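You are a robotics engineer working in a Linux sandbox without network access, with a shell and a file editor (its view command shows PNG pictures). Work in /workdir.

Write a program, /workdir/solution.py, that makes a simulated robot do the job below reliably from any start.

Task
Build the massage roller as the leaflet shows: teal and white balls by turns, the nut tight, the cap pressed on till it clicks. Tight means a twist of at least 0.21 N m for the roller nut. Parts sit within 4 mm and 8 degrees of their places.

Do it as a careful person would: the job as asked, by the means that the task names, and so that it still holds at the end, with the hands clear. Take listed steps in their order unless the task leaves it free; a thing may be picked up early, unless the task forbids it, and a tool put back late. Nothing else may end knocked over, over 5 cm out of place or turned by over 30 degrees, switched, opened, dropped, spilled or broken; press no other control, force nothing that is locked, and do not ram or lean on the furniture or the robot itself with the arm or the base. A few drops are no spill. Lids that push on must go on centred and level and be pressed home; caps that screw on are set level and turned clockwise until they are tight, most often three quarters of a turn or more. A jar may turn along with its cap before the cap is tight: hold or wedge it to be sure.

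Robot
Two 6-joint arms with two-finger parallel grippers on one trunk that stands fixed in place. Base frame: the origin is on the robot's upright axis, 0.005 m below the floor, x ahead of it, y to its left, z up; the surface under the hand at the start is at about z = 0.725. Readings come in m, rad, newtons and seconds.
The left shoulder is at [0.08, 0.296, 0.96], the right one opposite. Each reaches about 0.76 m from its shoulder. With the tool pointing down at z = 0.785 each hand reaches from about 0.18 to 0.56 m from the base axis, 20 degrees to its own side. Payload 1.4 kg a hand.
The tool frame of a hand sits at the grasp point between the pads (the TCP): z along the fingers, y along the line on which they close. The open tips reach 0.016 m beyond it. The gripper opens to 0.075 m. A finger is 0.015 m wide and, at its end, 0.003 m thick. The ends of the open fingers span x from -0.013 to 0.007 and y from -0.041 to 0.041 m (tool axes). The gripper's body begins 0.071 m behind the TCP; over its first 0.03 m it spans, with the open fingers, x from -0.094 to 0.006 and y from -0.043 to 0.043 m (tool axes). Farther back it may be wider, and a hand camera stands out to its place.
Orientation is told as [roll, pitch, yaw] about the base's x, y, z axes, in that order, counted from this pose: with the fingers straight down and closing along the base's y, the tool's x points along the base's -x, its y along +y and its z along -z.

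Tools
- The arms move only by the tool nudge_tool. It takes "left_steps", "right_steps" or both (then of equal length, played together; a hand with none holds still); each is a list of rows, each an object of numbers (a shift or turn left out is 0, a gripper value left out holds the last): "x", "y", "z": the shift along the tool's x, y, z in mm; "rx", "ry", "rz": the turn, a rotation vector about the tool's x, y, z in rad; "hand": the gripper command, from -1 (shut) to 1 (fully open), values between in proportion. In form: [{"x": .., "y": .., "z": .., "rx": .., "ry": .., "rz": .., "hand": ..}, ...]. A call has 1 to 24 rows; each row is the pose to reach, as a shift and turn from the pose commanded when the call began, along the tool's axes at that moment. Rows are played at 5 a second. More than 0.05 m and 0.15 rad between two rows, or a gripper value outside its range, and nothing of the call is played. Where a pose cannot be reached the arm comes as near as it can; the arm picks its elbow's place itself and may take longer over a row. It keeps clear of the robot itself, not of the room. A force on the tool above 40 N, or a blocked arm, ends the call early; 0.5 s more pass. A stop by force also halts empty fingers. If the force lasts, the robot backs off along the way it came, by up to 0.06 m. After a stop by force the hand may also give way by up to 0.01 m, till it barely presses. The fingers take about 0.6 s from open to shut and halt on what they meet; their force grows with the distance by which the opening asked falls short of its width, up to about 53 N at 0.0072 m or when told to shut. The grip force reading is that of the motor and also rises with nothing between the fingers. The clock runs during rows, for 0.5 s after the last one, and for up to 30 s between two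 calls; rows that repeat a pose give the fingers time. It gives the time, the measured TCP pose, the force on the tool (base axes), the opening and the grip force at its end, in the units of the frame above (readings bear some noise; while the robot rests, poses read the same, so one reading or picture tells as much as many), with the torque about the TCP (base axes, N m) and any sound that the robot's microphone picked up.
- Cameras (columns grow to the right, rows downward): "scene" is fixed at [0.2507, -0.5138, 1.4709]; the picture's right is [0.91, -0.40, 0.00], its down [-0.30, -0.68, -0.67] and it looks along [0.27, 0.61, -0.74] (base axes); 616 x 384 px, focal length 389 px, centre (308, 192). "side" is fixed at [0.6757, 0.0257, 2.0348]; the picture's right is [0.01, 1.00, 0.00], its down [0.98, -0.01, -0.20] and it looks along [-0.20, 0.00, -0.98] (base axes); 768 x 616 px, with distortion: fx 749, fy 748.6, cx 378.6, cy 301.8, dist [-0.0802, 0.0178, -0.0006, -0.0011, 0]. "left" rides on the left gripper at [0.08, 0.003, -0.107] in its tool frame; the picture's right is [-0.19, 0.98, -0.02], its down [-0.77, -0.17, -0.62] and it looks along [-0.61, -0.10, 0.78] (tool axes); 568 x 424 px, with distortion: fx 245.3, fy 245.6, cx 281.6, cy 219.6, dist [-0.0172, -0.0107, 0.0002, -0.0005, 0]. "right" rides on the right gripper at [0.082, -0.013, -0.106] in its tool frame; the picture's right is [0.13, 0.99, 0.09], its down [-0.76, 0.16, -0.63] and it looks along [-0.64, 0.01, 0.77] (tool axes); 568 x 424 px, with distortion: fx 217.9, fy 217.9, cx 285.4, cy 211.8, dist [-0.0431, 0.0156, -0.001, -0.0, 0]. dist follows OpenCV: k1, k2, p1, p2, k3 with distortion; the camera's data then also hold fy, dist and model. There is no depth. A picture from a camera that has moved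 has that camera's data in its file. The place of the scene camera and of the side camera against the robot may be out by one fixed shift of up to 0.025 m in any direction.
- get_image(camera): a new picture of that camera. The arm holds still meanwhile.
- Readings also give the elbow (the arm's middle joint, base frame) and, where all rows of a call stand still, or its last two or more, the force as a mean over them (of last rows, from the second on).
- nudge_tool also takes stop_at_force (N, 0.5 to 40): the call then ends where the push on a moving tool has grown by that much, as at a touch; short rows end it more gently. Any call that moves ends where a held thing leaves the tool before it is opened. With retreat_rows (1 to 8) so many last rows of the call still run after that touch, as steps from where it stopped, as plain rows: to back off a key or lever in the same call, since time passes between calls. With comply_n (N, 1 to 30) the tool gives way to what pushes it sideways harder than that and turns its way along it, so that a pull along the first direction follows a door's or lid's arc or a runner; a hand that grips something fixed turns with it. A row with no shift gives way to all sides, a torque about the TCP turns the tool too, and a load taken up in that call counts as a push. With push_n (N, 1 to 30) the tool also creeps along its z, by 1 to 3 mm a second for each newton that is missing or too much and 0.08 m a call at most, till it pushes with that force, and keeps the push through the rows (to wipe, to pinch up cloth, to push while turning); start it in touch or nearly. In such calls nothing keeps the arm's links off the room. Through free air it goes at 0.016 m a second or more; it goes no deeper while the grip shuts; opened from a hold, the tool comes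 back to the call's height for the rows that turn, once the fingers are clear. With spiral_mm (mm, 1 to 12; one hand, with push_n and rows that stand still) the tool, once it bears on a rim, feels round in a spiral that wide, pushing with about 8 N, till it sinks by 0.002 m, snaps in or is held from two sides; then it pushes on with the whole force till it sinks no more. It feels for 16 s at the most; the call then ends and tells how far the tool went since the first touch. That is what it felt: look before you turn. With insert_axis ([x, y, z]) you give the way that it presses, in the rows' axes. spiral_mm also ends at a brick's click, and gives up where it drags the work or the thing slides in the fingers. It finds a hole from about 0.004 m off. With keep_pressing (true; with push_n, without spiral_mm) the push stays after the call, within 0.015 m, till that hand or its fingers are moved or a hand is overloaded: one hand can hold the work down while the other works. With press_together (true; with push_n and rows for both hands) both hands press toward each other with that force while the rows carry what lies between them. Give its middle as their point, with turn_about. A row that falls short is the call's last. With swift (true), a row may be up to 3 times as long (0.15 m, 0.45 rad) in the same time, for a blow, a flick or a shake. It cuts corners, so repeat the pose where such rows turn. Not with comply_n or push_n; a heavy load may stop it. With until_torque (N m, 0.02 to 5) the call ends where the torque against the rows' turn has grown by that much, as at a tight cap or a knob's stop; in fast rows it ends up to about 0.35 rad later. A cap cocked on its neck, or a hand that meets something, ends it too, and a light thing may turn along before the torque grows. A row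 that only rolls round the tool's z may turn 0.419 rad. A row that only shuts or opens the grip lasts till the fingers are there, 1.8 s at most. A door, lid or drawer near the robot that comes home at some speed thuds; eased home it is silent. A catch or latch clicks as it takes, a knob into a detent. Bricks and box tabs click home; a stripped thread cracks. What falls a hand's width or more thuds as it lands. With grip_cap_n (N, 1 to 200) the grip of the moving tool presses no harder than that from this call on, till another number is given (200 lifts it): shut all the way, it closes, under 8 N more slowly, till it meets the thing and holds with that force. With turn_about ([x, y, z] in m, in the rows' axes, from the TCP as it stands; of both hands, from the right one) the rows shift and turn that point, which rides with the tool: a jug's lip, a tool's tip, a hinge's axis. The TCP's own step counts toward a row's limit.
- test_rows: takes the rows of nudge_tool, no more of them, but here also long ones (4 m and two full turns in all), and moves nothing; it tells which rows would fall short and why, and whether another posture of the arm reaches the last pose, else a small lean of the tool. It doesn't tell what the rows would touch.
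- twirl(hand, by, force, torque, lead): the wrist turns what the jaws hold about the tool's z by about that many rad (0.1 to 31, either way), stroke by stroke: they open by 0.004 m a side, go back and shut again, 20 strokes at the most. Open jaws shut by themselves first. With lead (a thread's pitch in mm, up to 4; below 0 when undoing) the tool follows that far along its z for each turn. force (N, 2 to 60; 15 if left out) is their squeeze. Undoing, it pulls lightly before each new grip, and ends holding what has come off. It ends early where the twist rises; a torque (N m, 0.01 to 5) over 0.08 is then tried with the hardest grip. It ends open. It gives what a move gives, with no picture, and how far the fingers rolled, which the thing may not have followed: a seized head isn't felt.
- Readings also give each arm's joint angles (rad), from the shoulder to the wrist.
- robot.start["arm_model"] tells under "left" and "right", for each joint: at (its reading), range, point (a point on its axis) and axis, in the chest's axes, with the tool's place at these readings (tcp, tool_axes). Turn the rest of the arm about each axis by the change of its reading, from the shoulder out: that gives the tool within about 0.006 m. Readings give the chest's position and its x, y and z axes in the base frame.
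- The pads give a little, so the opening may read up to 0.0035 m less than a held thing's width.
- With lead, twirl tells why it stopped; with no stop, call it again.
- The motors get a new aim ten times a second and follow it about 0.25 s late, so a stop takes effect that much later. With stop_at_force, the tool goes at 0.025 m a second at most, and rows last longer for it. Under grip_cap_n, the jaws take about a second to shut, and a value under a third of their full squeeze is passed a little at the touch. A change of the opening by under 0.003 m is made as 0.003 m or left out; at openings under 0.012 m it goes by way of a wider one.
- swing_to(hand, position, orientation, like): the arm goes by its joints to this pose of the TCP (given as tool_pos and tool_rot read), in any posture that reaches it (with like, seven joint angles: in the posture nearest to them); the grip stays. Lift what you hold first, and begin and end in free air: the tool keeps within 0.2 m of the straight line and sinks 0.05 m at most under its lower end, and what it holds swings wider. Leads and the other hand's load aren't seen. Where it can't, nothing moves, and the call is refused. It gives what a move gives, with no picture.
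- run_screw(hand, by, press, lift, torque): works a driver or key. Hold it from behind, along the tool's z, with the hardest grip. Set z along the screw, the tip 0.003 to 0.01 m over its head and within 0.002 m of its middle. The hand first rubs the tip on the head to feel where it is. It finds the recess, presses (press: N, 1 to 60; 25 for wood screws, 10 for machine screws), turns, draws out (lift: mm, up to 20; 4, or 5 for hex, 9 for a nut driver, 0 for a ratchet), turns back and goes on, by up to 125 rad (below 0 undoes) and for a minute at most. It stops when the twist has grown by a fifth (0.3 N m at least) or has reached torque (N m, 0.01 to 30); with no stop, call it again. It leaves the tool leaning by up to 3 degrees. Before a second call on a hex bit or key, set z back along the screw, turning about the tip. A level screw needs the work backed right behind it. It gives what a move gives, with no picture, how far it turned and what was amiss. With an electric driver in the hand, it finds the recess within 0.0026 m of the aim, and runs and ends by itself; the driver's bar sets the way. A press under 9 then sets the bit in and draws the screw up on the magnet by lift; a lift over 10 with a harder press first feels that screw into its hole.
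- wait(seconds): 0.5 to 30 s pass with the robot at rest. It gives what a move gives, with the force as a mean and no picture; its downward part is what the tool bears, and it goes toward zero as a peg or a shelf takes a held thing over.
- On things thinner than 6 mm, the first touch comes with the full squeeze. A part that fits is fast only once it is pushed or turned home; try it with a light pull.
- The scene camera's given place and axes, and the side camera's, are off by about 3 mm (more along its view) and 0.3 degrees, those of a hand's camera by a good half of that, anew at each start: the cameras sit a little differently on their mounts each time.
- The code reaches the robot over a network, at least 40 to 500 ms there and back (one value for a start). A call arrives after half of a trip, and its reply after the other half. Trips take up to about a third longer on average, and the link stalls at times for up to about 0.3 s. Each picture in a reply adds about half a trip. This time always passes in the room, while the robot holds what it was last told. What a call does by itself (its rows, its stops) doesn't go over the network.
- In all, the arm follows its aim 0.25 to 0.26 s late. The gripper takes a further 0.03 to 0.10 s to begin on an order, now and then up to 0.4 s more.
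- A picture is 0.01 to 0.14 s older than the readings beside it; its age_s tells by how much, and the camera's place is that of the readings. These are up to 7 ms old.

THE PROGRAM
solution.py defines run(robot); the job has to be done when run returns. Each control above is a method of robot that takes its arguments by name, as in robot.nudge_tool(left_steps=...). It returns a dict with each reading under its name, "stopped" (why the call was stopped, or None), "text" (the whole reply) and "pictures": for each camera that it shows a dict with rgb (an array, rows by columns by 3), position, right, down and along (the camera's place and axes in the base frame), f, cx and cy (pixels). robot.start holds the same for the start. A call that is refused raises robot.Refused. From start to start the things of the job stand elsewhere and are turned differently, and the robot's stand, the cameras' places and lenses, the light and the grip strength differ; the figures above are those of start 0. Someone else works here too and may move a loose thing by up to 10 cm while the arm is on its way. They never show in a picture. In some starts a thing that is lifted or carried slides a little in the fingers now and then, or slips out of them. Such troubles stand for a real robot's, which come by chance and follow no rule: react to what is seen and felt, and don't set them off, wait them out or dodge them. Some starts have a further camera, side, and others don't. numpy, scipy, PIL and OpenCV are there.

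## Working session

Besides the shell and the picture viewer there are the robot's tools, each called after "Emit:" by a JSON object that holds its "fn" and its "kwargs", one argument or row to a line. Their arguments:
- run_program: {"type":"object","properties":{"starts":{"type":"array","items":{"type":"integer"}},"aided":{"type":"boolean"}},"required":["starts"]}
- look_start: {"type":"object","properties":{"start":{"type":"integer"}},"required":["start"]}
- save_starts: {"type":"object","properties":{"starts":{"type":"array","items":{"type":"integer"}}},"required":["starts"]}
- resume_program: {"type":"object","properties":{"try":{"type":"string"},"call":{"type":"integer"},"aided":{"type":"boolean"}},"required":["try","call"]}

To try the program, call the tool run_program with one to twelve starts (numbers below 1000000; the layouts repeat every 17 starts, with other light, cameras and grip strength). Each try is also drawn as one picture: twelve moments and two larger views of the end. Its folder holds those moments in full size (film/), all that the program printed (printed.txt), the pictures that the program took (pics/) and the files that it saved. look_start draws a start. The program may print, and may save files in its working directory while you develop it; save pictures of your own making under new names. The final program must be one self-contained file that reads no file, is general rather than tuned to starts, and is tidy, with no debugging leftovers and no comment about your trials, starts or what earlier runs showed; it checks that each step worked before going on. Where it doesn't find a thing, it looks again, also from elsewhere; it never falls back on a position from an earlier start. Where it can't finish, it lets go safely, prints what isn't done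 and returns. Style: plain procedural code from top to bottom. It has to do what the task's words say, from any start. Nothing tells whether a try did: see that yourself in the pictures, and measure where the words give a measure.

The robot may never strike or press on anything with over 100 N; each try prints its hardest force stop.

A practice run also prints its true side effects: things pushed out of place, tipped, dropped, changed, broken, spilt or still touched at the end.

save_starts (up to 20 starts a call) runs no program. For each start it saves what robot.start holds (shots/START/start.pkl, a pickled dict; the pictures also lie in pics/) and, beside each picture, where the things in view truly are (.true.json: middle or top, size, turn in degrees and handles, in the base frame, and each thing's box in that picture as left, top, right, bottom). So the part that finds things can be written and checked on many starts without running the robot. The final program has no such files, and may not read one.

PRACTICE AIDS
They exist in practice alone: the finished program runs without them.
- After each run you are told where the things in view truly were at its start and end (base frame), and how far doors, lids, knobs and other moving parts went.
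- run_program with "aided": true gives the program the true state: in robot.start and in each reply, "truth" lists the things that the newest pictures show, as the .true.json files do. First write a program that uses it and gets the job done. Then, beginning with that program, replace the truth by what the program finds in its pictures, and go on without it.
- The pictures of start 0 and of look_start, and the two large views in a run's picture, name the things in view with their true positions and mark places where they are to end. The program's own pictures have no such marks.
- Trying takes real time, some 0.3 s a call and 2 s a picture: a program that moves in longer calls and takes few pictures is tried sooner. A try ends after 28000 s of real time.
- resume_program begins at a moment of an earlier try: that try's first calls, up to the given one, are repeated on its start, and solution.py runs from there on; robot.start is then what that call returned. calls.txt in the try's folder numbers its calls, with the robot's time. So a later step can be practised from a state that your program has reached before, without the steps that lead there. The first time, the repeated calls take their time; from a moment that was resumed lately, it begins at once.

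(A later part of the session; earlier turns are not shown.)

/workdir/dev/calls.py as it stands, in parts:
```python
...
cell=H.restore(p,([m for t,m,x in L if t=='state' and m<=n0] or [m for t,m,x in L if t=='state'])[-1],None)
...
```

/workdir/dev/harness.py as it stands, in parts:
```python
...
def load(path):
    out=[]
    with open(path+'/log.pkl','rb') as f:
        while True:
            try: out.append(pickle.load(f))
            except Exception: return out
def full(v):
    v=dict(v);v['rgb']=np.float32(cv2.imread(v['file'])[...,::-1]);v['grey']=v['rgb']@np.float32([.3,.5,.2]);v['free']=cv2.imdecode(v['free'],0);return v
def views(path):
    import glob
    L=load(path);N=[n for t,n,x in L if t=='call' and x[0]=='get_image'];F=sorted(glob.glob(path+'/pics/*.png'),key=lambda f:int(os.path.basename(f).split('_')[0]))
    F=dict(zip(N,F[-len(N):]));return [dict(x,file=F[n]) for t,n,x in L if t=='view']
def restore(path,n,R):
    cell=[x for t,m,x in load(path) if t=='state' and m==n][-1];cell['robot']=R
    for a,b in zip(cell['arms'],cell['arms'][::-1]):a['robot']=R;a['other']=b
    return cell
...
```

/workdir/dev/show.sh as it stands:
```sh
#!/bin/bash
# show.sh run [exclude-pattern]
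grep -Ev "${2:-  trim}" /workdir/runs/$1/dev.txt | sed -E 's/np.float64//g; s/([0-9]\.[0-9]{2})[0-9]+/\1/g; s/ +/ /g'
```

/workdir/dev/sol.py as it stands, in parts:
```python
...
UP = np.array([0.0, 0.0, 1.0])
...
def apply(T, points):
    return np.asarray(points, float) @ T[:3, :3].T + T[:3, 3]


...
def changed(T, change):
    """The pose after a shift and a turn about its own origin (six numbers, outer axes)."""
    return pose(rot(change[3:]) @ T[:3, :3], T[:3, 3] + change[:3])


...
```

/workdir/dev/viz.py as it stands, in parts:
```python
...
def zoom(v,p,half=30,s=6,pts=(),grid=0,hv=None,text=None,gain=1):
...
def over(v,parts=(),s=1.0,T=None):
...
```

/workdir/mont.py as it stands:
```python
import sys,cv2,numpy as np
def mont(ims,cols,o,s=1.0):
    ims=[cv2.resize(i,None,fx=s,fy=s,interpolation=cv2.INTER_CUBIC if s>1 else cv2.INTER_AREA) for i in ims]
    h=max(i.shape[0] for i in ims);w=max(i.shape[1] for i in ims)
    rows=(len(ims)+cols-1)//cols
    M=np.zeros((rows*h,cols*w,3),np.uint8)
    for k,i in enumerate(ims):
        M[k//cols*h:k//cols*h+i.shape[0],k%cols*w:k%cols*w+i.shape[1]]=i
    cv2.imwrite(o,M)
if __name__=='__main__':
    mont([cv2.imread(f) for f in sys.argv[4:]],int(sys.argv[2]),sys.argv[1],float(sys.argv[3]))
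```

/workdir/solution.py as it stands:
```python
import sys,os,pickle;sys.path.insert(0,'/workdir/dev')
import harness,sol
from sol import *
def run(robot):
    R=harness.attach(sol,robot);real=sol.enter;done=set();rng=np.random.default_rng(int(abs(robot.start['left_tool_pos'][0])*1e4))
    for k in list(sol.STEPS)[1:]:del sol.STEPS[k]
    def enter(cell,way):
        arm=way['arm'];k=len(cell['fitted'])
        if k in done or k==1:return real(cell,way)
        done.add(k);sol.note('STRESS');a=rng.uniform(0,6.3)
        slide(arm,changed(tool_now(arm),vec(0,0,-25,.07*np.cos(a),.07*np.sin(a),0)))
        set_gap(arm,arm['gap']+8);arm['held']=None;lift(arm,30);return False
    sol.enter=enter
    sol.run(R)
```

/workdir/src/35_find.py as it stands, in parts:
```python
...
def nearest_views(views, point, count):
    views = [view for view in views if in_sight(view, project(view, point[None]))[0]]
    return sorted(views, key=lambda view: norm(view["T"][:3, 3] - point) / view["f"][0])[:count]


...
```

```bash
cd /workdir && cp old/final_033.py solution.py; for s in 300 302 304 308; do echo == $s; dev/show.sh 038_start$s '\]   |MARK|SURVEY|trimmed|no view|SET DOWN|MISHAP' | sed -E 's/array//g; s/[()]//g; s/([0-9]{2})\.[0-9]+/\1/g' | cut -c1-150 | awk '/ pick /{printf " | %s %s", $4,$5; next} / gap /{printf " | gap %s",$4; next} /entered/{printf " | in";next} /PLAN/{printf "\n%s",$0;next} {$1="";$2="";printf " |%s",substr($0,1,70)} END{print ""}'; done
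```

```text
== 300

[39 84] PLAN 'left', 'rod', [ 80, 241, 52], 1.0, [-20, 20, 66. ], [ 1.05, -0.16, -0.63, 5. , 1.29] | 50 0.71 | 28 0.69 | 0 0.72 | gap 6.6 | in |  SITS rod 0.52 [ 0.45 -0.21 -1.15]
[72 168] PLAN 'left', 'rod', [93, 72, 53], 1.0, [-20, -20, 66. ], [ 1.05, -0.31, -0.47, 5. , 1.44] | 50 0.72 | 28 0.75 | 0 0.74 | gap 6.6 |  STRESS
[114 251] PLAN 'right', 'rod', [ 86, 133, 53 ], 1.0, [-20, -20, 66. ], [1.05, 0.47, 0.63, 5. , 2.23] | 50 0.59 | 28 0.58 | 0 0.60 | gap 6.8 | in |  SITS rod 0.55 [0.37 0.12 0.49]
[152 344] PLAN 'left', 'rod', [101, 155, 53], 1.0, [20, 20, 66. ], [ 1.2 , -0.47, -0.94, 5. , 1.69] | 50 0.68 | 28 0.74 | 0 0.68 | gap 6.7 |  STRESS
[194 426] PLAN 'left', 'rod', [ 62, 124, 16], 0.24, [20, 20, 66. ], [ 1.2 , 0. , -0.94, 5. , 8.05] | 50 0.19
[228 519] PLAN 'left', 'rod', [ 66, 117, 4.17], 0.00, [20, 20, 66. ], [ 1.05, 0. , -0.94, 5. , 10 ] | 50 0.45 | 28 0.46 | 0 0.44 | gap 6.3 | in |  SITS rod 0.43 [ 0.17 -0.23 -0.94]
[265 612] PLAN 'left', 'rod', [ 68 , 116, 17], 0.24, [ -0. , 0. , 1. , -13, 74 , 53. ], [1. , 0. , 9. , 0. , 8.67] | 50 0.10
[301 708] PLAN None
[328 788] PLAN 'right', 'rod', [ 80, -318, 8.81], 0.15, [ 0.89, -0.42, -0.16, -123, -36, 12], [ 2.3 , 0. , 9. , 0. , 18] | 50 0.14
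[362 885] PLAN None
[391 968] PLAN None
[420 1048] PLAN 'right', 'rod', [ 79, -318, 8.19], 0.10, [ 20, -20, 66. ], [ 1.05, 0. , 0.94, 5. , 15] | 50 0.20 | 28 0.18
[456 1149] PLAN None
[483 1228] PLAN None
[512 1310] PLAN None
== 302

[39 81] PLAN 'left', 'rod', [ 98, 242, 53 ], 1.0, [-20, 20, 66. ], [ 1.05, -0.16, -0.79, 5. , 1.29] | 50 0.68 | 28 0.71 | 0 0.71 | gap 6.6 |  FEEL [-6.21 11 25] |  RETRY [-6.03 10 25] [-21 20 28] | in |  SITS rod 0.49 [ 0.04 -0.64 -0.85]
[107 205] PLAN 'left', 'rod', [79, 85, 53], 1.0, [-20, -20, 66. ], [ 1.05, -0.47, -0.47, 5. , 1.44] | 50 0.58 | 28 0.61 | 0 0.66 | gap 6.4 |  STRESS
[150 290] PLAN 'left', 'rod', [ 84, 174, 53], 1.0, [-20, -20, 66. ], [ 1.2 , -0.16, -0.63, 5. , 1.52] | 50 0.71 | 28 0.72 | 0 0.72 | gap 6.4 | in |  SITS rod 0.68 [-0.43 0.2 -1.21]
[191 384] PLAN 'left', 'rod', [ 99, 134, 53], 1.0, [20, 20, 66. ], [ 1.05, -0.31, -1.1 , 5. , 1.66] | 50 0.62 | 28 0.56 | 0 0.54 | gap 6.6 |  STRESS
[233 464] PLAN 'left', 'rod', [ 53, 123, 16], 0.22, [20, 20, 66. ], [ 1.35, 0. , -0.94, 5. , 9.19] | 50 0.44 |  REPLY nudge_tool the left forearm leant on something, up to 6 N | 28 0.43 |  REPLY nudge_tool the left forearm leant on something, up to 11 N |  REPLY nudge_tool the left forearm leant on something, up to 12 N |  REPLY nudge_tool the left forearm leant on something, up to 4 N |  REPLY nudge_tool the left forearm leant on something, up to 4 N |  REPLY nudge_tool the left forearm leant on something, up to 4 N | 0 0.43 |  REPLY nudge_tool the left forearm leant on something, up to 5 N |  REPLY nudge_tool the left forearm leant on something, up to 5 N | gap 0.0
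[281 577] PLAN 'right', 'rod', [104, 52, 15], 0.22, [ 0. , 0. , 1. , -58, 211, 53. ], [ 0.75, 0. , 9. , 0. , 28] | 50 0.18
[317 675] PLAN 'left', 'rod', [ 52, 123, 17], 0.22, [20, 20, 66. ], [ 1.35, 0. , -0.94, 5. , 14] | 50 0.39 | 28 0.35 |  REPLY nudge_tool the left forearm leant on something, up to 12 N |  REPLY nudge_tool the left forearm leant on something, up to 12 N |  REPLY nudge_tool the left forearm leant on something, up to 5 N |  REPLY nudge_tool the left forearm leant on something, up to 4 N |  REPLY nudge_tool the left forearm leant on something, up to 5 N |  REPLY nudge_tool the left forearm leant on something, up to 4 N | 0 0.37 |  REPLY nudge_tool the left forearm leant on something, up to 5 N |  REPLY nudge_tool the left forearm leant on something, up to 5 N | gap 0.0
[369 798] PLAN 'left', 'rod', [130 , 33, 4.21], -0.01, [ -0.57, 0.78, 0.27, -101, -50, 18], [-0.75, 3.14, 9. , 0. , 90] | 50 0.05
[405 899] PLAN 'left', 'rod', [114, 42, 10], 0.14, [ -0.98, 0.16, 0.1 , -132, 200, 9.41], [-0.85, 3.14, 9. , 0. , 28] | 50 0.20 | 28 0.18
[441 996] PLAN 'left', 'rod', [ 52, 123 , 17], 0.22, [20, 20, 66. ], [ 1.5 , 0. , -0.94, 5. , 16] | 50 0.34 | 28 0.32 |  REPLY nudge_tool the left forearm leant on something, up to 8 N |  REPLY nudge_tool the left forearm leant on something, up to 5 N |  REPLY nudge_tool the left forearm leant on something, up to 4 N | 0 0.30 | gap 0.0
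[491 1112] PLAN 'right', 'rod', [113 , 42, 4.33], 4.99e-05, [ -0.11, -0.99, 0.01, -86, -95, 4.36], [-0.75, 3.14, 9. , 0. , 65] | 50 0.56 | 28 0.63 | 0 0.63 | gap 0.0
[535 1224] PLAN 'right', 'rod', [107, 33, 21], 0.32, [ 20, -20, 66. ], [0.75, 0. , 1.88, 5. , 3.87] | 50 0.15
[569 1319] PLAN 'left', 'rod', [116 , 22, 12 ], 0.16, [ 0.58, -0.8 , -0.14, -116, 25, 11], [ 2.55, 0. , 9. , 0. , 43] | 50 0.11
[603 1413] PLAN 'right', 'rod', [111, 16, 25], 0.42, [ 20, -20, 66. ], [0.6 , 0. , 1.88, 5. , 5.88] | 50 0.09
== 304

[39 101] PLAN 'left', 'rod', [ 72 , 131, 53], 1.0, [-20, 20, 66. ], [ 1.05, -0.31, -0.63, 5. , 1.33] | 50 0.69 | 28 0.67 | 0 0.73 | gap 6.5 | in |  SITS rod 0.47 [ 0.25 -0.01 0.65]
[76 201] PLAN 'left', 'rod', [85 , 78, 53], 1.0, [-20, -20, 66. ], [ 1.05, -0.31, -0.47, 5. , 1.4 ] | 50 0.66 | 28 0.61 | 0 0.67 | gap 6.8 |  REPLY nudge_tool stopped in row 6 left hand: the held thing left the
[118 295] PLAN 'left', 'rod', [100, 225, 52], 1.0, [-20, -20, 66. ], [ 0.75, -1.26, 0.47, 5. , 3.96] | 50 0.40 | 28 0.44 | 0 0.40 | gap 6.5 |  STRESS
[162 422] PLAN 'left', 'rod', [100, 204, 53], 1.0, [-20, -20, 66. ], [ 1.05, 0.47, -0.47, 5. , 1.85] | 50 0.63 | 28 0.65 | 0 0.70 | gap 6.5 |  REPLY nudge_tool stopped in row 8 left hand: the held thing left the
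[200 534] PLAN 'left', 'rod', [183, 201, 1.93], 0.10, [ -0.91, 0.42, 0.06, -114, -40, 7.09], [-0.8 , 3.14, 9. , 0. , 16] | 50 0.36 | 28 0.36 | 0 0.53 | gap 6.8
[247 671] PLAN 'right', 'rod', [-59, 55, 9.38], -0.00, [ 20, -20, 66. ], [1.35, 0. , 0.79, 5. , 4.23] | 50 0.28 | 28 0.29 | 0 0.27 | gap 0.0
[291 802] PLAN None
[318 871] PLAN None
[345 939] PLAN None
[374 1009] PLAN 'left', 'rod', [-132, 31, 6.21], 0.00, [-20, -20, 66. ], [ 1.2 , 0. , -0.63, 5. , 3.64] | 50 0.42 | 28 0.42 | 0 0.40 | gap 0.0
[416 1131] PLAN 'right', 'rod', [-98, -36, 9.36], 0.00, [ 20, -20, 66. ], [1.05, 0. , 1.1 , 5. , 4.36] | 50 0.41 | 28 0.39 | 0 0.40 | gap 0.0
[460 1257] PLAN 'right', 'rod', [176, 40, 9.89], 0.26, [ -0.94, 0.24, 0.25, -122, -49, 17], [-0.4 , 3.14, 9. , 0. , 19] | 50 0.26 | 28 0.03
[496 1369] PLAN None
== 308

[39 88] PLAN 'left', 'rod', [ 86, 218, 53], 1.0, [-20, -20, 66. ], [ 1.05, 0. , -0.47, 5. , 1.38] | 50 0.74 | 28 0.68 | 0 0.69 | gap 6.6 | in |  SITS rod 0.65 [ 0.11 -0.05 -1.37]
[79 187] PLAN 'left', 'rod', [ 99, 163, 53], 1.0, [-20, 20, 66. ], [ 1.05, -0.31, -0.63, 5. , 1.53] | 50 0.71 | 28 0.74 | 0 0.72 | gap 6.6 |  STRESS
[121 273] PLAN 'left', 'rod', [ 81, 128, 54], 1.0, [-20, 20, 66. ], [ 1.05, -0.16, -0.63, 5. , 1.55] | 50 0.67 | 28 0.65 | 0 0.65 | gap 6.5 |  SLID 0.59 0.45 [ 0.81 0.52 -5.45 -0. -0. 0. ] | in |  SITS rod 0.52 [-0.16 -0.71 -1.05]
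[157 364] PLAN 'left', 'rod', [81, 93, 53 ], 1.0, [20, 20, 66. ], [ 1.2 , -0.16, -0.94, 5. , 1.85] | 50 0.77 | 28 0.76 | 0 0.70 | gap 6.5 |  STRESS
[200 450] PLAN 'left', 'rod', [129, 115, 6.05], -0.00, [ -0.89, 0.37, 0.27, -119, 47, 17], [-1.05, 3.14, 9. , 0. , 23 ] | 50 0.48 | 28 0.51 | 0 0.51 | gap 6.5
[247 571] PLAN 'right', 'rod', [-128 , 53, 4.01], 0.00, [ 20, -20, 66. ], [1.2 , 0. , 0.94, 5. , 5.85] | 50 0.38 | 28 0.37 | 0 0.35 | gap 6.6 | in |  SITS rod 0.61 [-0.39 0.48 -1.29]
[291 680] PLAN 'left', 'rod', [176, 153, 1.64], 0.07, [ 0.03, 0.99, 0.14, -98, 31, 11], [-0.85, 3.14, 9. , 0. , 18] | 50 0.56 | 28 0.64 | 0 0.72 | gap 6.5 |  REPLY nudge_tool heard: thud | stopped in row 23 left hand: the held
[336 793] PLAN None
[363 875] PLAN None
[392 964] PLAN None
[421 1050] PLAN None
[450 1134] PLAN None
[479 1220] PLAN None
[506 1302] PLAN None
[533 1384] PLAN None
```

```bash
cd /workdir && cat > dev/t94.py <<'E'
from viz import *
import harness as H,sol
ims=[]
for r,ps in (('300',[(709,57,715)]),('302',[(534,69,739),(585,-20,727)]),('304',[(595,314,720),(437,39,752),(689,64,716)]),('308',[(531,71,739)])):
    p='runs/038_start'+r;N=[n for t,n,x in H.load(p) if t=='state'];n=N[-1];cell=H.restore(p,n,None)
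    a=cell['arms'][0];P=apply(changed(a['base'],a['errors'][:6]),ps);print(r,n,P.round().tolist(),cell['fitted'][0]['T'][:3,3])
    parts=[q for q in cell['loose'] if q['kind']=='rod'];print('   ',[(apply(q['T'],[-53*UP,53*UP]).round().tolist(),round(q['rank'],2)) for q in parts])
    V=[H.full(v) for v in H.views(p) if n-29<v['n']<=n]
    for c in P:ims+=[zoom(v,c,90,1.7,[apply(part['T'],np.linspace(-53*UP,53*UP,7)) for part in parts],text=(r,v['n']),gain=1.1,hv=75) for v in (nearest_views(V,c,8)*3)[0:6:2]]
mont(ims,6,'v/a.png')
E
python dev/t94.py
```

```text
300 512 [[214.0, 90.0, 6.0]] [0.17 0.   0.  ]
    []
302 603 [[45.0, 82.0, 23.0], [95.0, -8.0, 12.0]] [ 0.25 -0.15  0.  ]
    [([[146.0, -17.0, 3.0], [77.0, 49.0, 49.0]], np.float64(0.57)), ([[134.0, -9.0, 4.0], [88.0, 87.0, 6.0]], np.float64(0.52))]
304 496 [[92.0, 299.0, 4.0], [-76.0, 30.0, 34.0], [177.0, 46.0, 1.0]] [-79.58   9.56  -8.3 ]
    [([[197.0, 82.0, -3.0], [154.0, -15.0, -2.0]], np.float64(0.62)), ([[197.0, -278.0, 1.0], [228.0, -177.0, 4.0]], np.float64(0.51)), ([[197.0, -277.0, -4.0], [222.0, -174.0, 0.0]], np.float64(0.51))]
308 533 [[34.0, 15.0, 20.0]] [-0.03  0.14  0.  ]
    [([[215.0, -37.0, 1.0], [204.0, 69.0, 2.0]], np.float64(0.61))]
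```

View /workdir/v/a.png

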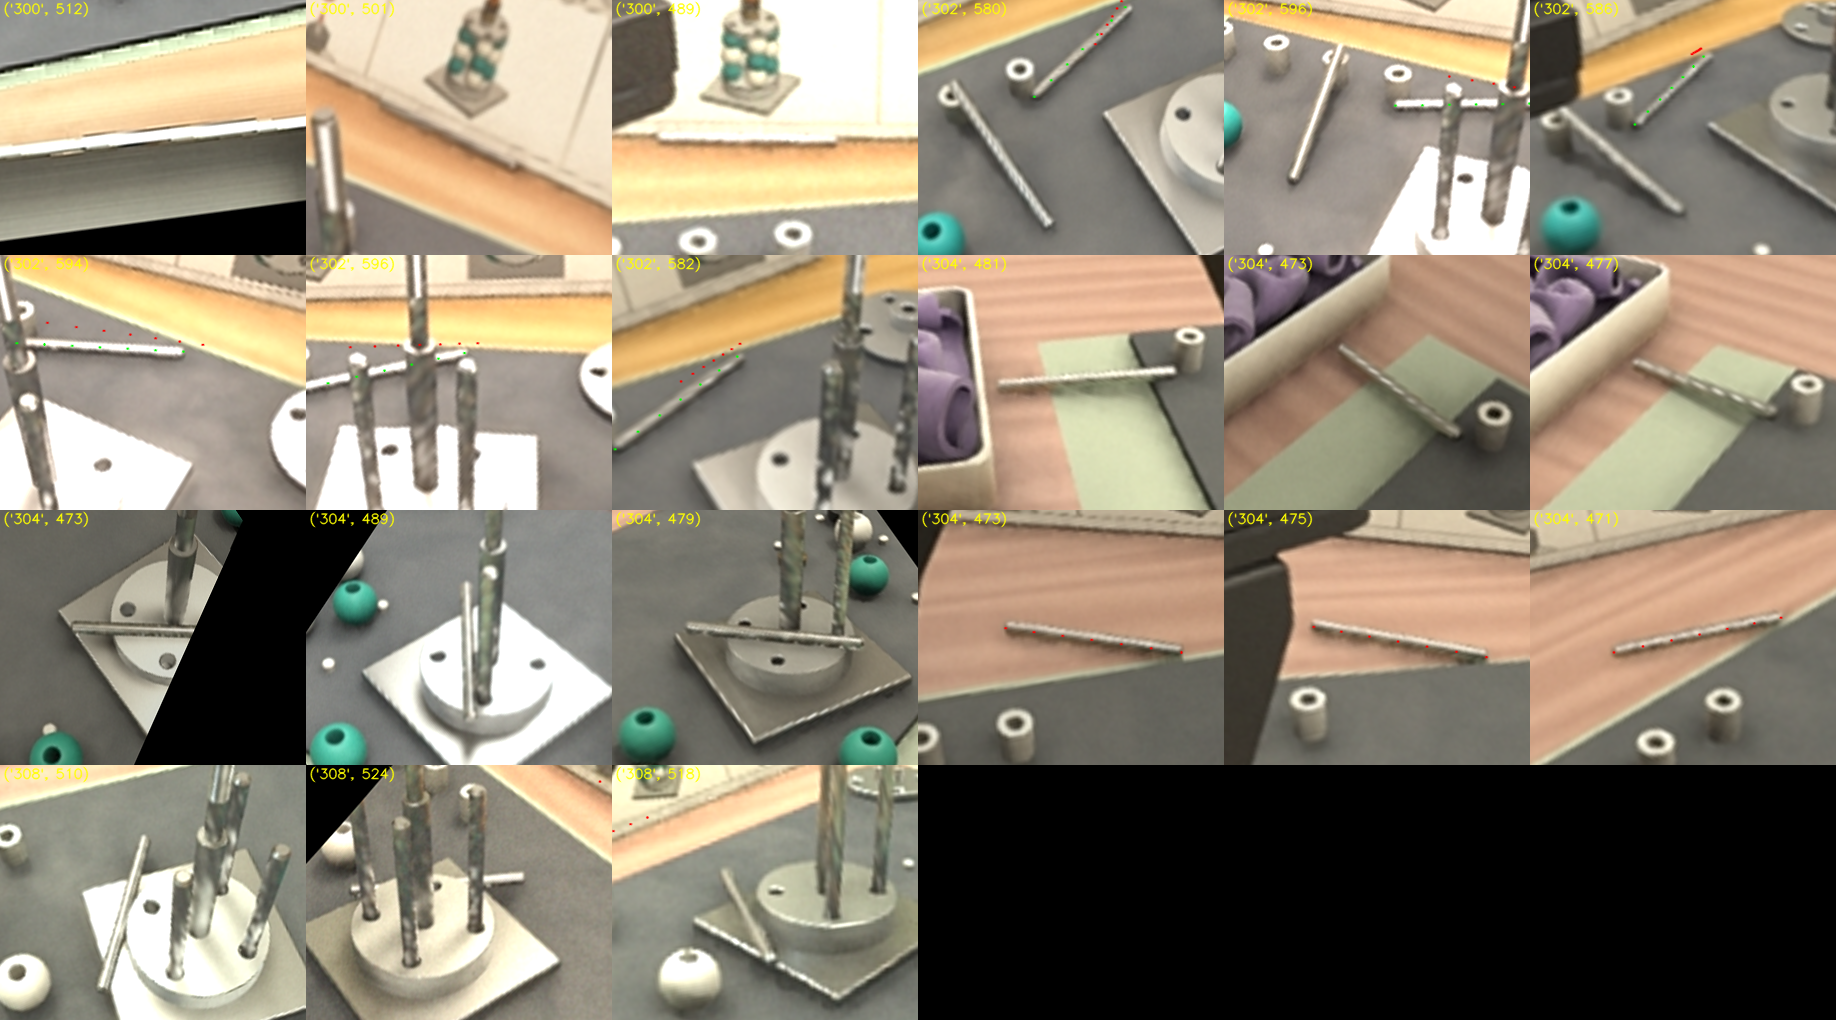

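```bash
cd /workdir && dev/show.sh 038_start304 'fallen|trim|sink' | sed -E 's/array//g; s/[()]//g' | awk -F'[][ ]' '$2>=198 && $2<=292' | cut -c1-190; cat dev/calls.py; echo; dev/show.sh 038_start302 'fallen|SURV' | sed -E 's/array//g; s/[()]//g' | awk -F'[][ ]' '($2>=233 && $2<=255)||($2>=491 && $2<=507)' | cut -c1-190
```

```text
[200 534] base 0.64 [-0.01 0.2 ] -1
[200 534] SURVEY 11 19 ['di', 87, -221, 15, 1.0, 0.62, 'te', -136, -137, 15, 1.0, 0.85, 'te', -159, 177, 14, 1.0, 0.84, 'te', -74, -95, 15, 1.0, 0.84, 'te', -164, 56, 14, 1.0, 0.84, 'te', -7
[200 534] MARK part cpu 264
[200 534] PLAN 'left', 'rod', [183.36, 201.82, 1.93], 0.10, [ -0.91, 0.42, 0.06, -114.75, -40.87, 7.09], [-0.8 , 3.14, 9. , 0. , 16.92]
[200 534] travel left 15.0 0.0
[202 570] pick 50 0.36 [-0.3 0.24 -0.03] 80.18 True
[204 574] pick 28 0.36 [-0.27 -0.12 -0.05] 49.72 True
[206 578] pick 0 0.53 [0.87 0.01 0.25] 38.76 True
[210 584] gap 6.8 [-0.79 -2.77 -0.56]
[211 588] SET DOWN [ -0.91 0.42 0.06 -114.75 -40.87 7.09]
[211 588] travel left 15.0 0.0
[213 593] held 0.36 [ 0.26 1.14 -0.43 -0.39 -1.18 -5.03] wide 0.04 [-0. -1. -1. 6. 23. 7.] [107]
[216 604] MISHAP
[216 604] travel left 15.0 0.0
[218 610] travel left 15.0 0.0
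[220 614] travel left 15.0 0.0
[222 620] travel left 15.0 0.0
[224 624] travel left 15.0 0.0
[226 629] travel left 15.0 0.0
[228 633] travel left 15.0 0.0
[230 637] travel left 15.0 0.0
[232 642] travel right 15.0 0.0
[234 646] travel right 15.0 0.0
[236 650] travel right 15.0 0.0
[238 654] travel right 15.0 0.0
[240 658] travel right 15.0 0.0
[242 662] travel right 15.0 0.0
[244 666] travel right 15.0 0.0
[247 671] base 0.32 [-79.58 9.43] -429
[247 671] SURVEY 13 19 ['di', 87, -221, 15, 1.0, 0.61, 'te', -164, 56, 14, 1.0, 0.87, 'te', -159, 177, 14, 1.0, 0.87, 'te', -71, 245, 14, 1.0, 0.84, 'te', -63, 116, 15, 1.0, 0.83, 'te', -137
[247 671] MARK part cpu 415
[247 671] PLAN 'right', 'rod', [-59.67, 55.63, 9.38], -0.00, [ 20.7, -20.7, 66. ], [1.35, 0. , 0.79, 5. , 4.23]
[247 671] travel right 2.1 0.7
[250 712] pick 50 0.28 [-0.42 0.08 0. ] 140.15 True
[252 715] pick 28 0.29 [-0.49 -0.02 0. ] 118.85 True
[255 721] pick 0 0.27 [-0.32 -0.53 0. ] 91.59 False
[259 728] gap 0.0 [-3.85 2.16 10.29]
[261 733] MISHAP
[261 733] travel right 13.2 0.18
[264 743] travel left 15.0 0.0
[266 746] travel left 15.0 0.0
[268 751] travel left 15.0 0.0
[270 756] travel left 15.0 0.0
[272 761] travel left 15.0 0.0
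[274 765] travel left 15.0 0.0
[276 769] travel left 15.0 0.0
[278 774] travel right 15.0 0.0
[280 778] travel right 15.0 0.0
[282 782] travel right 15.0 0.0
[284 787] travel right 15.0 0.0
[286 792] travel right 15.0 0.0
[288 797] travel right 15.0 0.0
[291 802] base 0.29 [-79.43 9.56] -430
[291 802] SURVEY 12 0 []
[291 802] MARK part cpu 433
[291 802] PLAN None
[291 802] MISHAP
[291 802] travel left 15.0 0.0
from viz import *
import harness as H
p='runs/'+sys.argv[1];n0,n1=map(int,sys.argv[2:4]);L=H.load(p)
cell=H.restore(p,([m for t,m,x in L if t=='state' and m<=n0] or [m for t,m,x in L if t=='state'])[-1],None)
for t,n,x in L:
    if t=='call' and n0<=n<=n1:
        if x[0]=='get_image':continue
        for a in cell['arms']:
            take_reading(a,x[2]);h=a['hand']
            if h+'_steps' in x[1] or x[1].get('hand')==h:
                T=tool_now(a);print(n,x[0][:5],h[0],len(x[1].get(h+'_steps',[])),T[:3,3].round(1),'z',T[:3,2],'q',a['q'],'F',x[2][h+'_force'],round(a['gap'],1),x[2]['stopped'] or '')
print(a['range'])

[233 464] no view look_from_above
[233 464] base 0.64 [0.14 0.18] 2
[233 464] MARK part cpu 257
[233 464] PLAN 'left', 'rod', [ 53.26, 123.16, 16.71], 0.22, [20.7, 20.7, 66. ], [ 1.35, 0. , -0.94, 5. , 9.19]
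[233 464] travel left 15.0 0.0
[236 500] pick 50 0.44 [0.78 2.66 0.01] 190.29 True
[237 502] REPLY nudge_tool the left forearm leant on something, up to 6 N
[238 502] pick 28 0.43 [-0.1 0.14 -0. ] 162.85 True
[238 502] trim [-0.37 2.02] [ -2.56 33.47 10.81 -16.51 14.3 -11.43]
[239 505] REPLY nudge_tool the left forearm leant on something, up to 11 N
[239 505] trim [-17.41 14.15] [-3.04 77.84 -3.71 26.37 2.16 -1.89]
[240 507] REPLY nudge_tool the left forearm leant on something, up to 12 N
[240 507] trim [-16.55 14.78] [-2.14 5.6 1.99 55.08 -0.27 -0.98]
[241 508] REPLY nudge_tool the left forearm leant on something, up to 4 N
[241 508] trim [-13.85 12.02] [-1.59 1.55 10. 56.75 15.18 0.11]
[242 510] REPLY nudge_tool the left forearm leant on something, up to 4 N
[242 510] trim [-10.02 8.85] [-0.3 1.3 12.01 49.49 18.79 -0.08]
[243 512] trim [-7.28 7.59] [-0.97 1.82 3.56 65.98 1.74 1.34]
[244 513] REPLY nudge_tool the left forearm leant on something, up to 4 N
[245 513] pick 0 0.43 [ 0.14 -0.01 0. ] 183.04 True
[245 513] sink [ 12.82 112.46 53.8 ] -4.3 [-0. 3. 2. 73. 14. 0.]
[246 515] sink [ 13.88 111.71 53.31] 1.6 [ 0. 37. 0. 8. 1. -0.]
[247 516] REPLY nudge_tool the left forearm leant on something, up to 5 N
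[248 517] REPLY nudge_tool the left forearm leant on something, up to 5 N
[249 518] gap 0.0 [-14.97 -9.31 31.03]
[251 523] MISHAP
[251 523] travel left 15.0 0.0
[254 530] travel left 15.0 0.0
[491 1112] no view look_from_above
[491 1112] base 0.66 [ 0.3 -0.11] 3
[491 1112] MARK part cpu 1528
[491 1112] PLAN 'right', 'rod', [113.8 , 42.23, 4.33], 4.99e-05, [ -0.11, -0.99, 0.01, -86.89, -95.69, 4.36], [-0.75, 3.14, 9. , 0. , 65.84]
[491 1112] travel right 11.3 0.37
[494 1152] pick 50 0.56 [-0.49 -0.5 -0.07] 69.62 True
[496 1155] pick 28 0.63 [ 0.04 -0.07 0.01] 46.06 True
[496 1155] trim [0.05 0.43] [ 4.42 24.29 18.41 -20.28 15.24 0.93]
[497 1158] trim [-0.74 -0.25] [ 6.03 26.63 -16.11 -18.32 13.79 -0.91]
[498 1158] pick 0 0.63 [0.69 0.26 0.34] 15.62 True
[498 1158] sink [78.96 76.68 16.29] -0.1 [ 6. 27. -16. -18. 14. -1.]
[499 1159] sink [79.16 76.09 15.61] 1.0 [ 1. 35. -1. 2. 0. -0.]
[500 1161] sink [80.22 75.44 15.53] 2.0 [ 1. 42. 0. 4. -4. 0.]
[503 1164] gap 0.0 [-1.44 -5.54 2.81]
[505 1169] MISHAP
[505 1169] travel right 15.0 0.0
```

View /workdir/runs/038_start304/film.png

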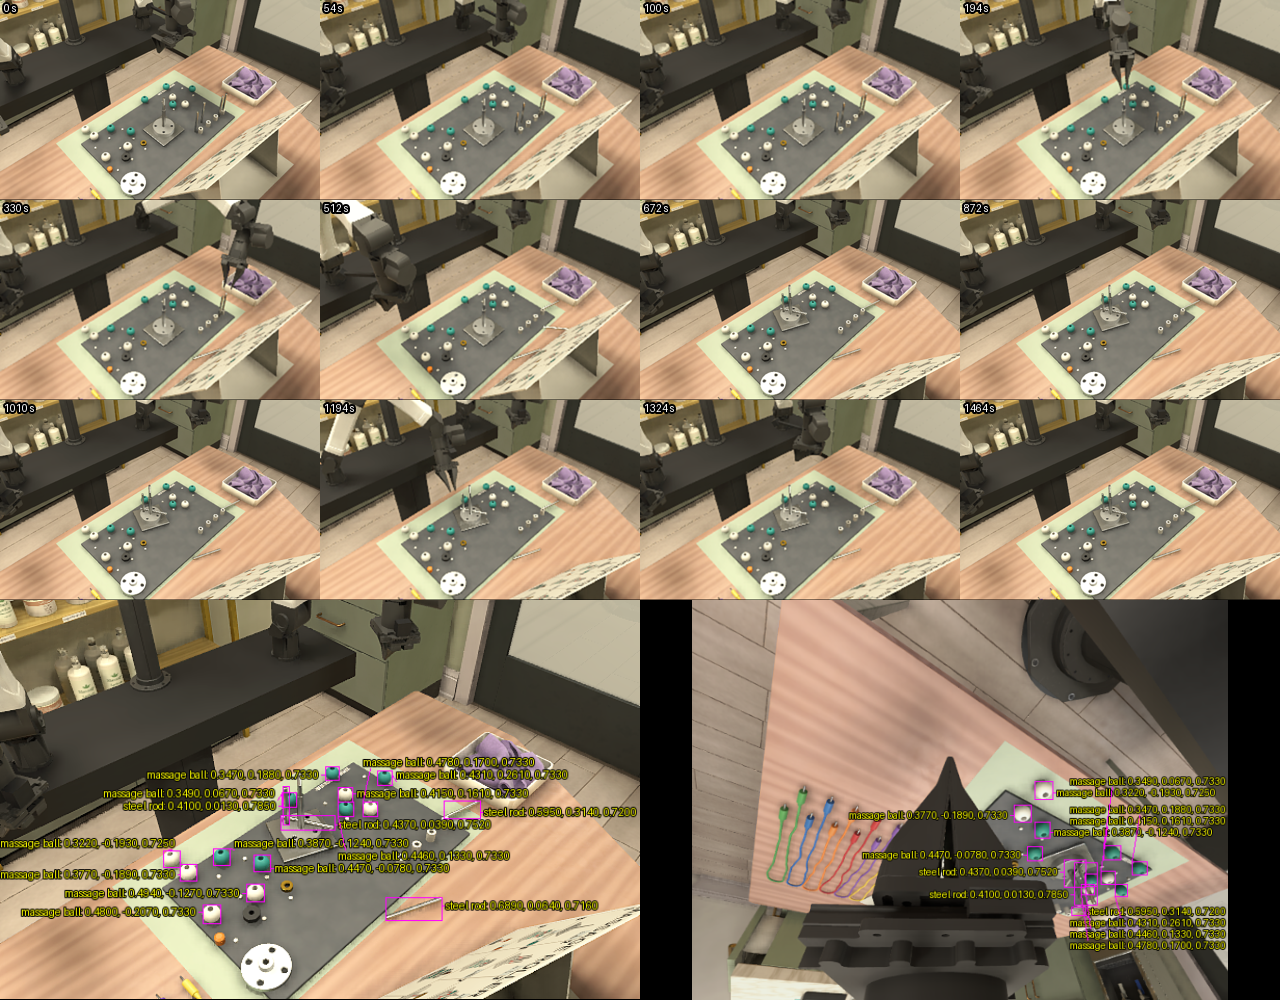

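```bash
cd /workdir && cat > dev/t95.py <<'E'
from viz import *
import harness as H,sol
ims=[]
for r,s,ns in (('304',200,(202,206,213,218)),('302',233,(236,238,245)),('302',491,(496,498))):
    p='runs/038_start'+r;cell=H.restore(p,s,None)
    ims+=[over(H.full(v),cell['fitted']+[q for q in cell['loose'] if q['kind']=='rod'],1.05) for v in H.views(p) if v['n'] in ns]
mont(ims,3,'v/a.png')
E
python dev/t95.py; python dev/calls.py 038_start304 209 217 | cut -c1-170;python dev/calls.py 038_start302 234 240 | cut -c1-170; grep -h '  base ' runs/0[2-3]*/dev.txt | sed -E 's/[][]//g' | awk '$4>0.25 && ($5^2+$6^2>400)' | head -20; grep -l -E '  base 0\.[2-9][0-9]* \[ *-?[0-9]{2,}' runs/0[2-3]*/dev.txt
```

```text
209 nudge l 3 [147.3 175.2   9.2] z [ 0.62  0.05 -0.78] q [0.19 1.22 1.02 0.28 1.75 0.22] F [1.7, -0.2, 2.2] 6.8 
210 nudge l 2 [148.  175.2   9.7] z [ 0.62  0.05 -0.78] q [0.19 1.22 1.01 0.28 1.75 0.22] F [-4.8, 1.5, 2.3] 6.8 
211 nudge l 11 [148.3 175.2  81.6] z [ 0.62  0.06 -0.78] q [0.19 1.09 0.98 0.45 1.75 0.22] F [-2.4, 1.0, -3.7] 6.8 
212 nudge l 20 [-132.    25.4   49.9] z [ 0.68 -0.08 -0.73] q [ 0.82  0.58  2.15 -0.17  2.03  0.36] F [6.5, 6.7, -0.3] 6.8 
214 nudge l 18 [-135.4   24.9   33.6] z [ 0.7  -0.05 -0.71] q [ 0.84  0.64  2.15 -0.21  2.08  0.37] F [-7.3, 16.5, 20.1] 6.8 
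215 nudge l 4 [-134.6   17.3   29.8] z [ 0.7  -0.08 -0.71] q [ 0.85  0.66  2.14 -0.23  2.07  0.37] F [2.5, -2.7, -3.6] 19.8 
216 nudge l 15 [-136.3   18.5  136.7] z [ 0.69 -0.07 -0.72] q [0.85 0.36 2.04 0.17 2.06 0.37] F [-0.6, 0.2, -4.3] 19.8 
217 nudge l 20 [-213.9  384.7  199.7] z [-0.   -0.01 -1.  ] q [-0.28  0.05  2.02  1.1   1.54 -0.79] F [-1.1, -0.4, -4.0] 19.8 
[[-2.58 -1.54  0.03 -1.54  0.03 -2.06]
 [ 3.02  2.06  3.05  1.54  3.11  2.06]]
234 nudge l 24 [  6.4 113.2  65.9] z [ 0.35  0.25 -0.9 ] q [ 0.74  0.86  1.53  0.59  1.99 -1.8 ] F [-5.6, 6.5, 2.5] 30.0 
235 nudge l 2 [  6.4 113.3  65.9] z [ 0.35  0.25 -0.9 ] q [ 0.74  0.86  1.53  0.59  1.99 -1.8 ] F [-5.7, 6.4, 1.7] 30.0 
237 nudge l 8 [  8.6 115.2  50.1] z [ 0.36  0.25 -0.9 ] q [ 0.73  0.89  1.55  0.52  2.   -1.81] F [-0.2, -0.4, 3.9] 30.0 
239 nudge l 10 [ 25.7 103.1  45.8] z [ 0.43  0.2  -0.88] q [ 0.73  0.92  1.54  0.41  2.   -1.8 ] F [-9.4, 9.6, 8.6] 29.8 
240 nudge l 5 [ 24.8 102.5  48.2] z [ 0.43  0.2  -0.88] q [ 0.74  0.92  1.54  0.42  2.   -1.8 ] F [0.3, 1.5, -1.0] 30.0 
[[-2.58 -1.54  0.03 -1.54  0.03 -2.06]
 [ 3.02  2.06  3.05  1.54  3.11  2.06]]
966 2002   base 0.4148258040790828 -87.03  19.75 -245
993 2084   base 0.3617281908358155 -86.22  20.3  -217
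1018 2162   base 0.3306736338077758 -86.81  20.02 -232
1047 2245   base 0.4037638699591532 -86.8  20.  -236
1072 2323   base 0.40134425376232735 -86.03  20.36 -223
1097 2398   base 0.37184458740595067 -86.63  20.02 -210
1122 2472   base 0.32114788444298153 -85.95  19.92 -214
1151 2556   base 0.4170421442812794 -86.12  20.43 -238
1176 2634   base 0.37726503433685454 -85.65  20.51 -200
1201 2712   base 0.3541445774214311 -85.78  20.78 -221
1228 2793   base 0.33978871065761185 -85.48  20.5  -209
1257 2881   base 0.35716829072188144 -86.96  20.17 -235
247 671   base 0.3291384297824074 -79.58   9.43 -429
291 802   base 0.29142143393030623 -79.43   9.56 -430
318 871   base 0.2789190143556312 -79.46   9.43 -472
345 939   base 0.298323876799847 -79.57   9.64 -431
374 1009   base 0.30030532207885663 -79.78   9.64 -437
416 1131   base 0.30814784577892224 -79.52   9.63 -488
460 1257   base 0.3058714696058552 -79.58   9.49 -492
496 1369   base 0.30893379680722016 -79.58   9.56 -494
runs/020_start8/dev.txt
runs/021_start8/dev.txt
runs/024_start4/dev.txt
runs/025_start22/dev.txt
runs/028_start100/dev.txt
runs/038_start304/dev.txt
```

View /workdir/v/a.png

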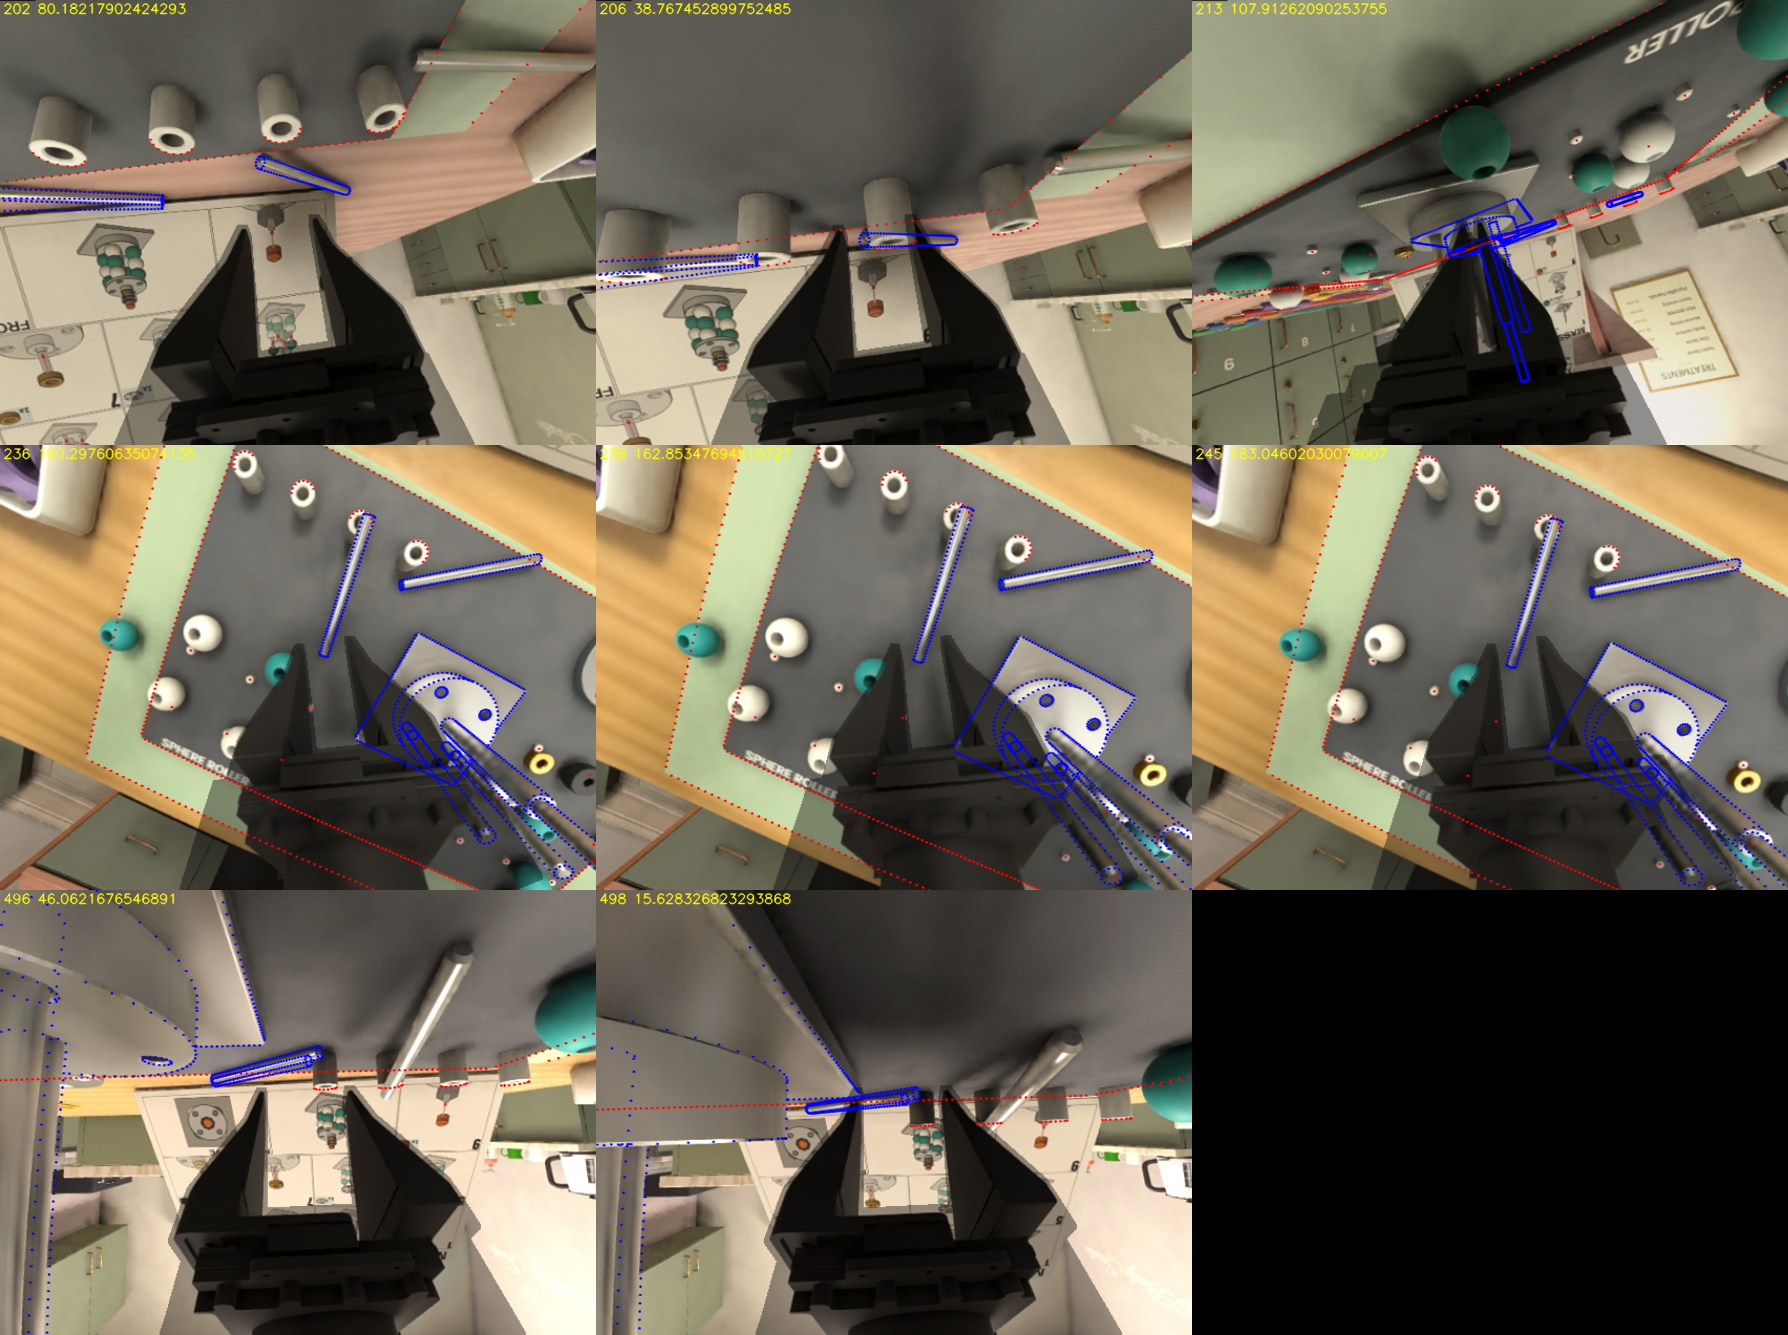

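```bash
cd /workdir && grep -l 'base 0.41482' runs/*/dev.txt; r=$(basename $(dirname $(grep -l 'base 0.41482' runs/*/dev.txt))); dev/show.sh $r 'fallen|trim |sink' | sed -E 's/array//g; s/[()]//g' | awk -F'[][ ]' '$2>=880 && $2<=1000' | grep -v 'travel.* 15.0 0.0' | cut -c1-160 | head -70; for r in 020_start8 021_start8 024_start4 025_start22; do echo $r; grep -E '  base 0\.[2-9][0-9]* \[ *-?[0-9]{2,}' runs/$r/dev.txt | head -2; done
```

```text
runs/024_start4/dev.txt
[882 1801] TRIAL cap 4 v2 9 [ -5.66 -11.2 -5.13]
[886 1807] base 0.11 [-2.24 -0.86] 57
[897 1835] TRIAL cap 5 v0 9 [ 0.21 -10.13 -3.13]
[901 1841] base 0.16 [-4.19 -3.19] 95
[910 1862] TRIAL cap 5 v1 1 [ -5.42 -15.44 -6.64]
[914 1868] base 0.10 [-3.07 0.33] 23
[924 1894] TRIAL cap 5 v2 9 [ 0.04 -8.59 -2.03]
[929 1903] held 0.66 [-1.67 -1.53 -4.09 0. -0. 0.67] wide -0.00 [ 1. 0. -0. 0. 0. 0.] [243, 237]
[929 1903] base 0.11 [-0.91 1.98] -20
[929 1903] MISHAP
[930 1910] SET DOWN [ 0.01 -0. 1. -131.75 54.75 8.05]
[966 2002] base 0.41 [-87.03 19.75] -245
[966 2002] SURVEY 12 16 ['di', 101, -260, 12, 1.0, 0.5, 'te', -117, -183, 15, 1.0, 0.81, 'te', -58, -139, 15, 1.0, 0.76, 'te', -133, 183, 15, 1.0, 0.72, 'te', -
[966 2002] MARK part cpu 84
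[966 2002] PLAN None
[966 2002] MISHAP
[993 2084] base 0.36 [-86.22 20.3 ] -217
[993 2084] SURVEY 12 16 ['di', 101, -260, 12, 1.0, 0.45, 'te', -117, -183, 15, 1.0, 0.81, 'te', -58, -139, 15, 1.0, 0.76, 'te', -133, 183, 15, 1.0, 0.71, 'te', 
[993 2084] MARK part cpu 106
[993 2084] PLAN None
[993 2084] MISHAP
020_start8
[424 774]   base 0.5073139920922731 [-12.34   9.2 ] -423
[439 815]   base 0.5882446019402916 [-12.07   9.4 ] -416
021_start8
[428 778]   base 0.5246832455136584 [-12.26   9.34] -421
[441 816]   base 0.6399780529491567 [-11.94   9.29] -416
024_start4
[966 2002]   base 0.4148258040790828 [-87.03  19.75] -245
[993 2084]   base 0.3617281908358155 [-86.22  20.3 ] -217
025_start22
[577 1376]   base 0.20474908015027996 [-205.57 -365.03] -7
[606 1448]   base 0.23210849087166852 [-202.68  364.94] 2
```

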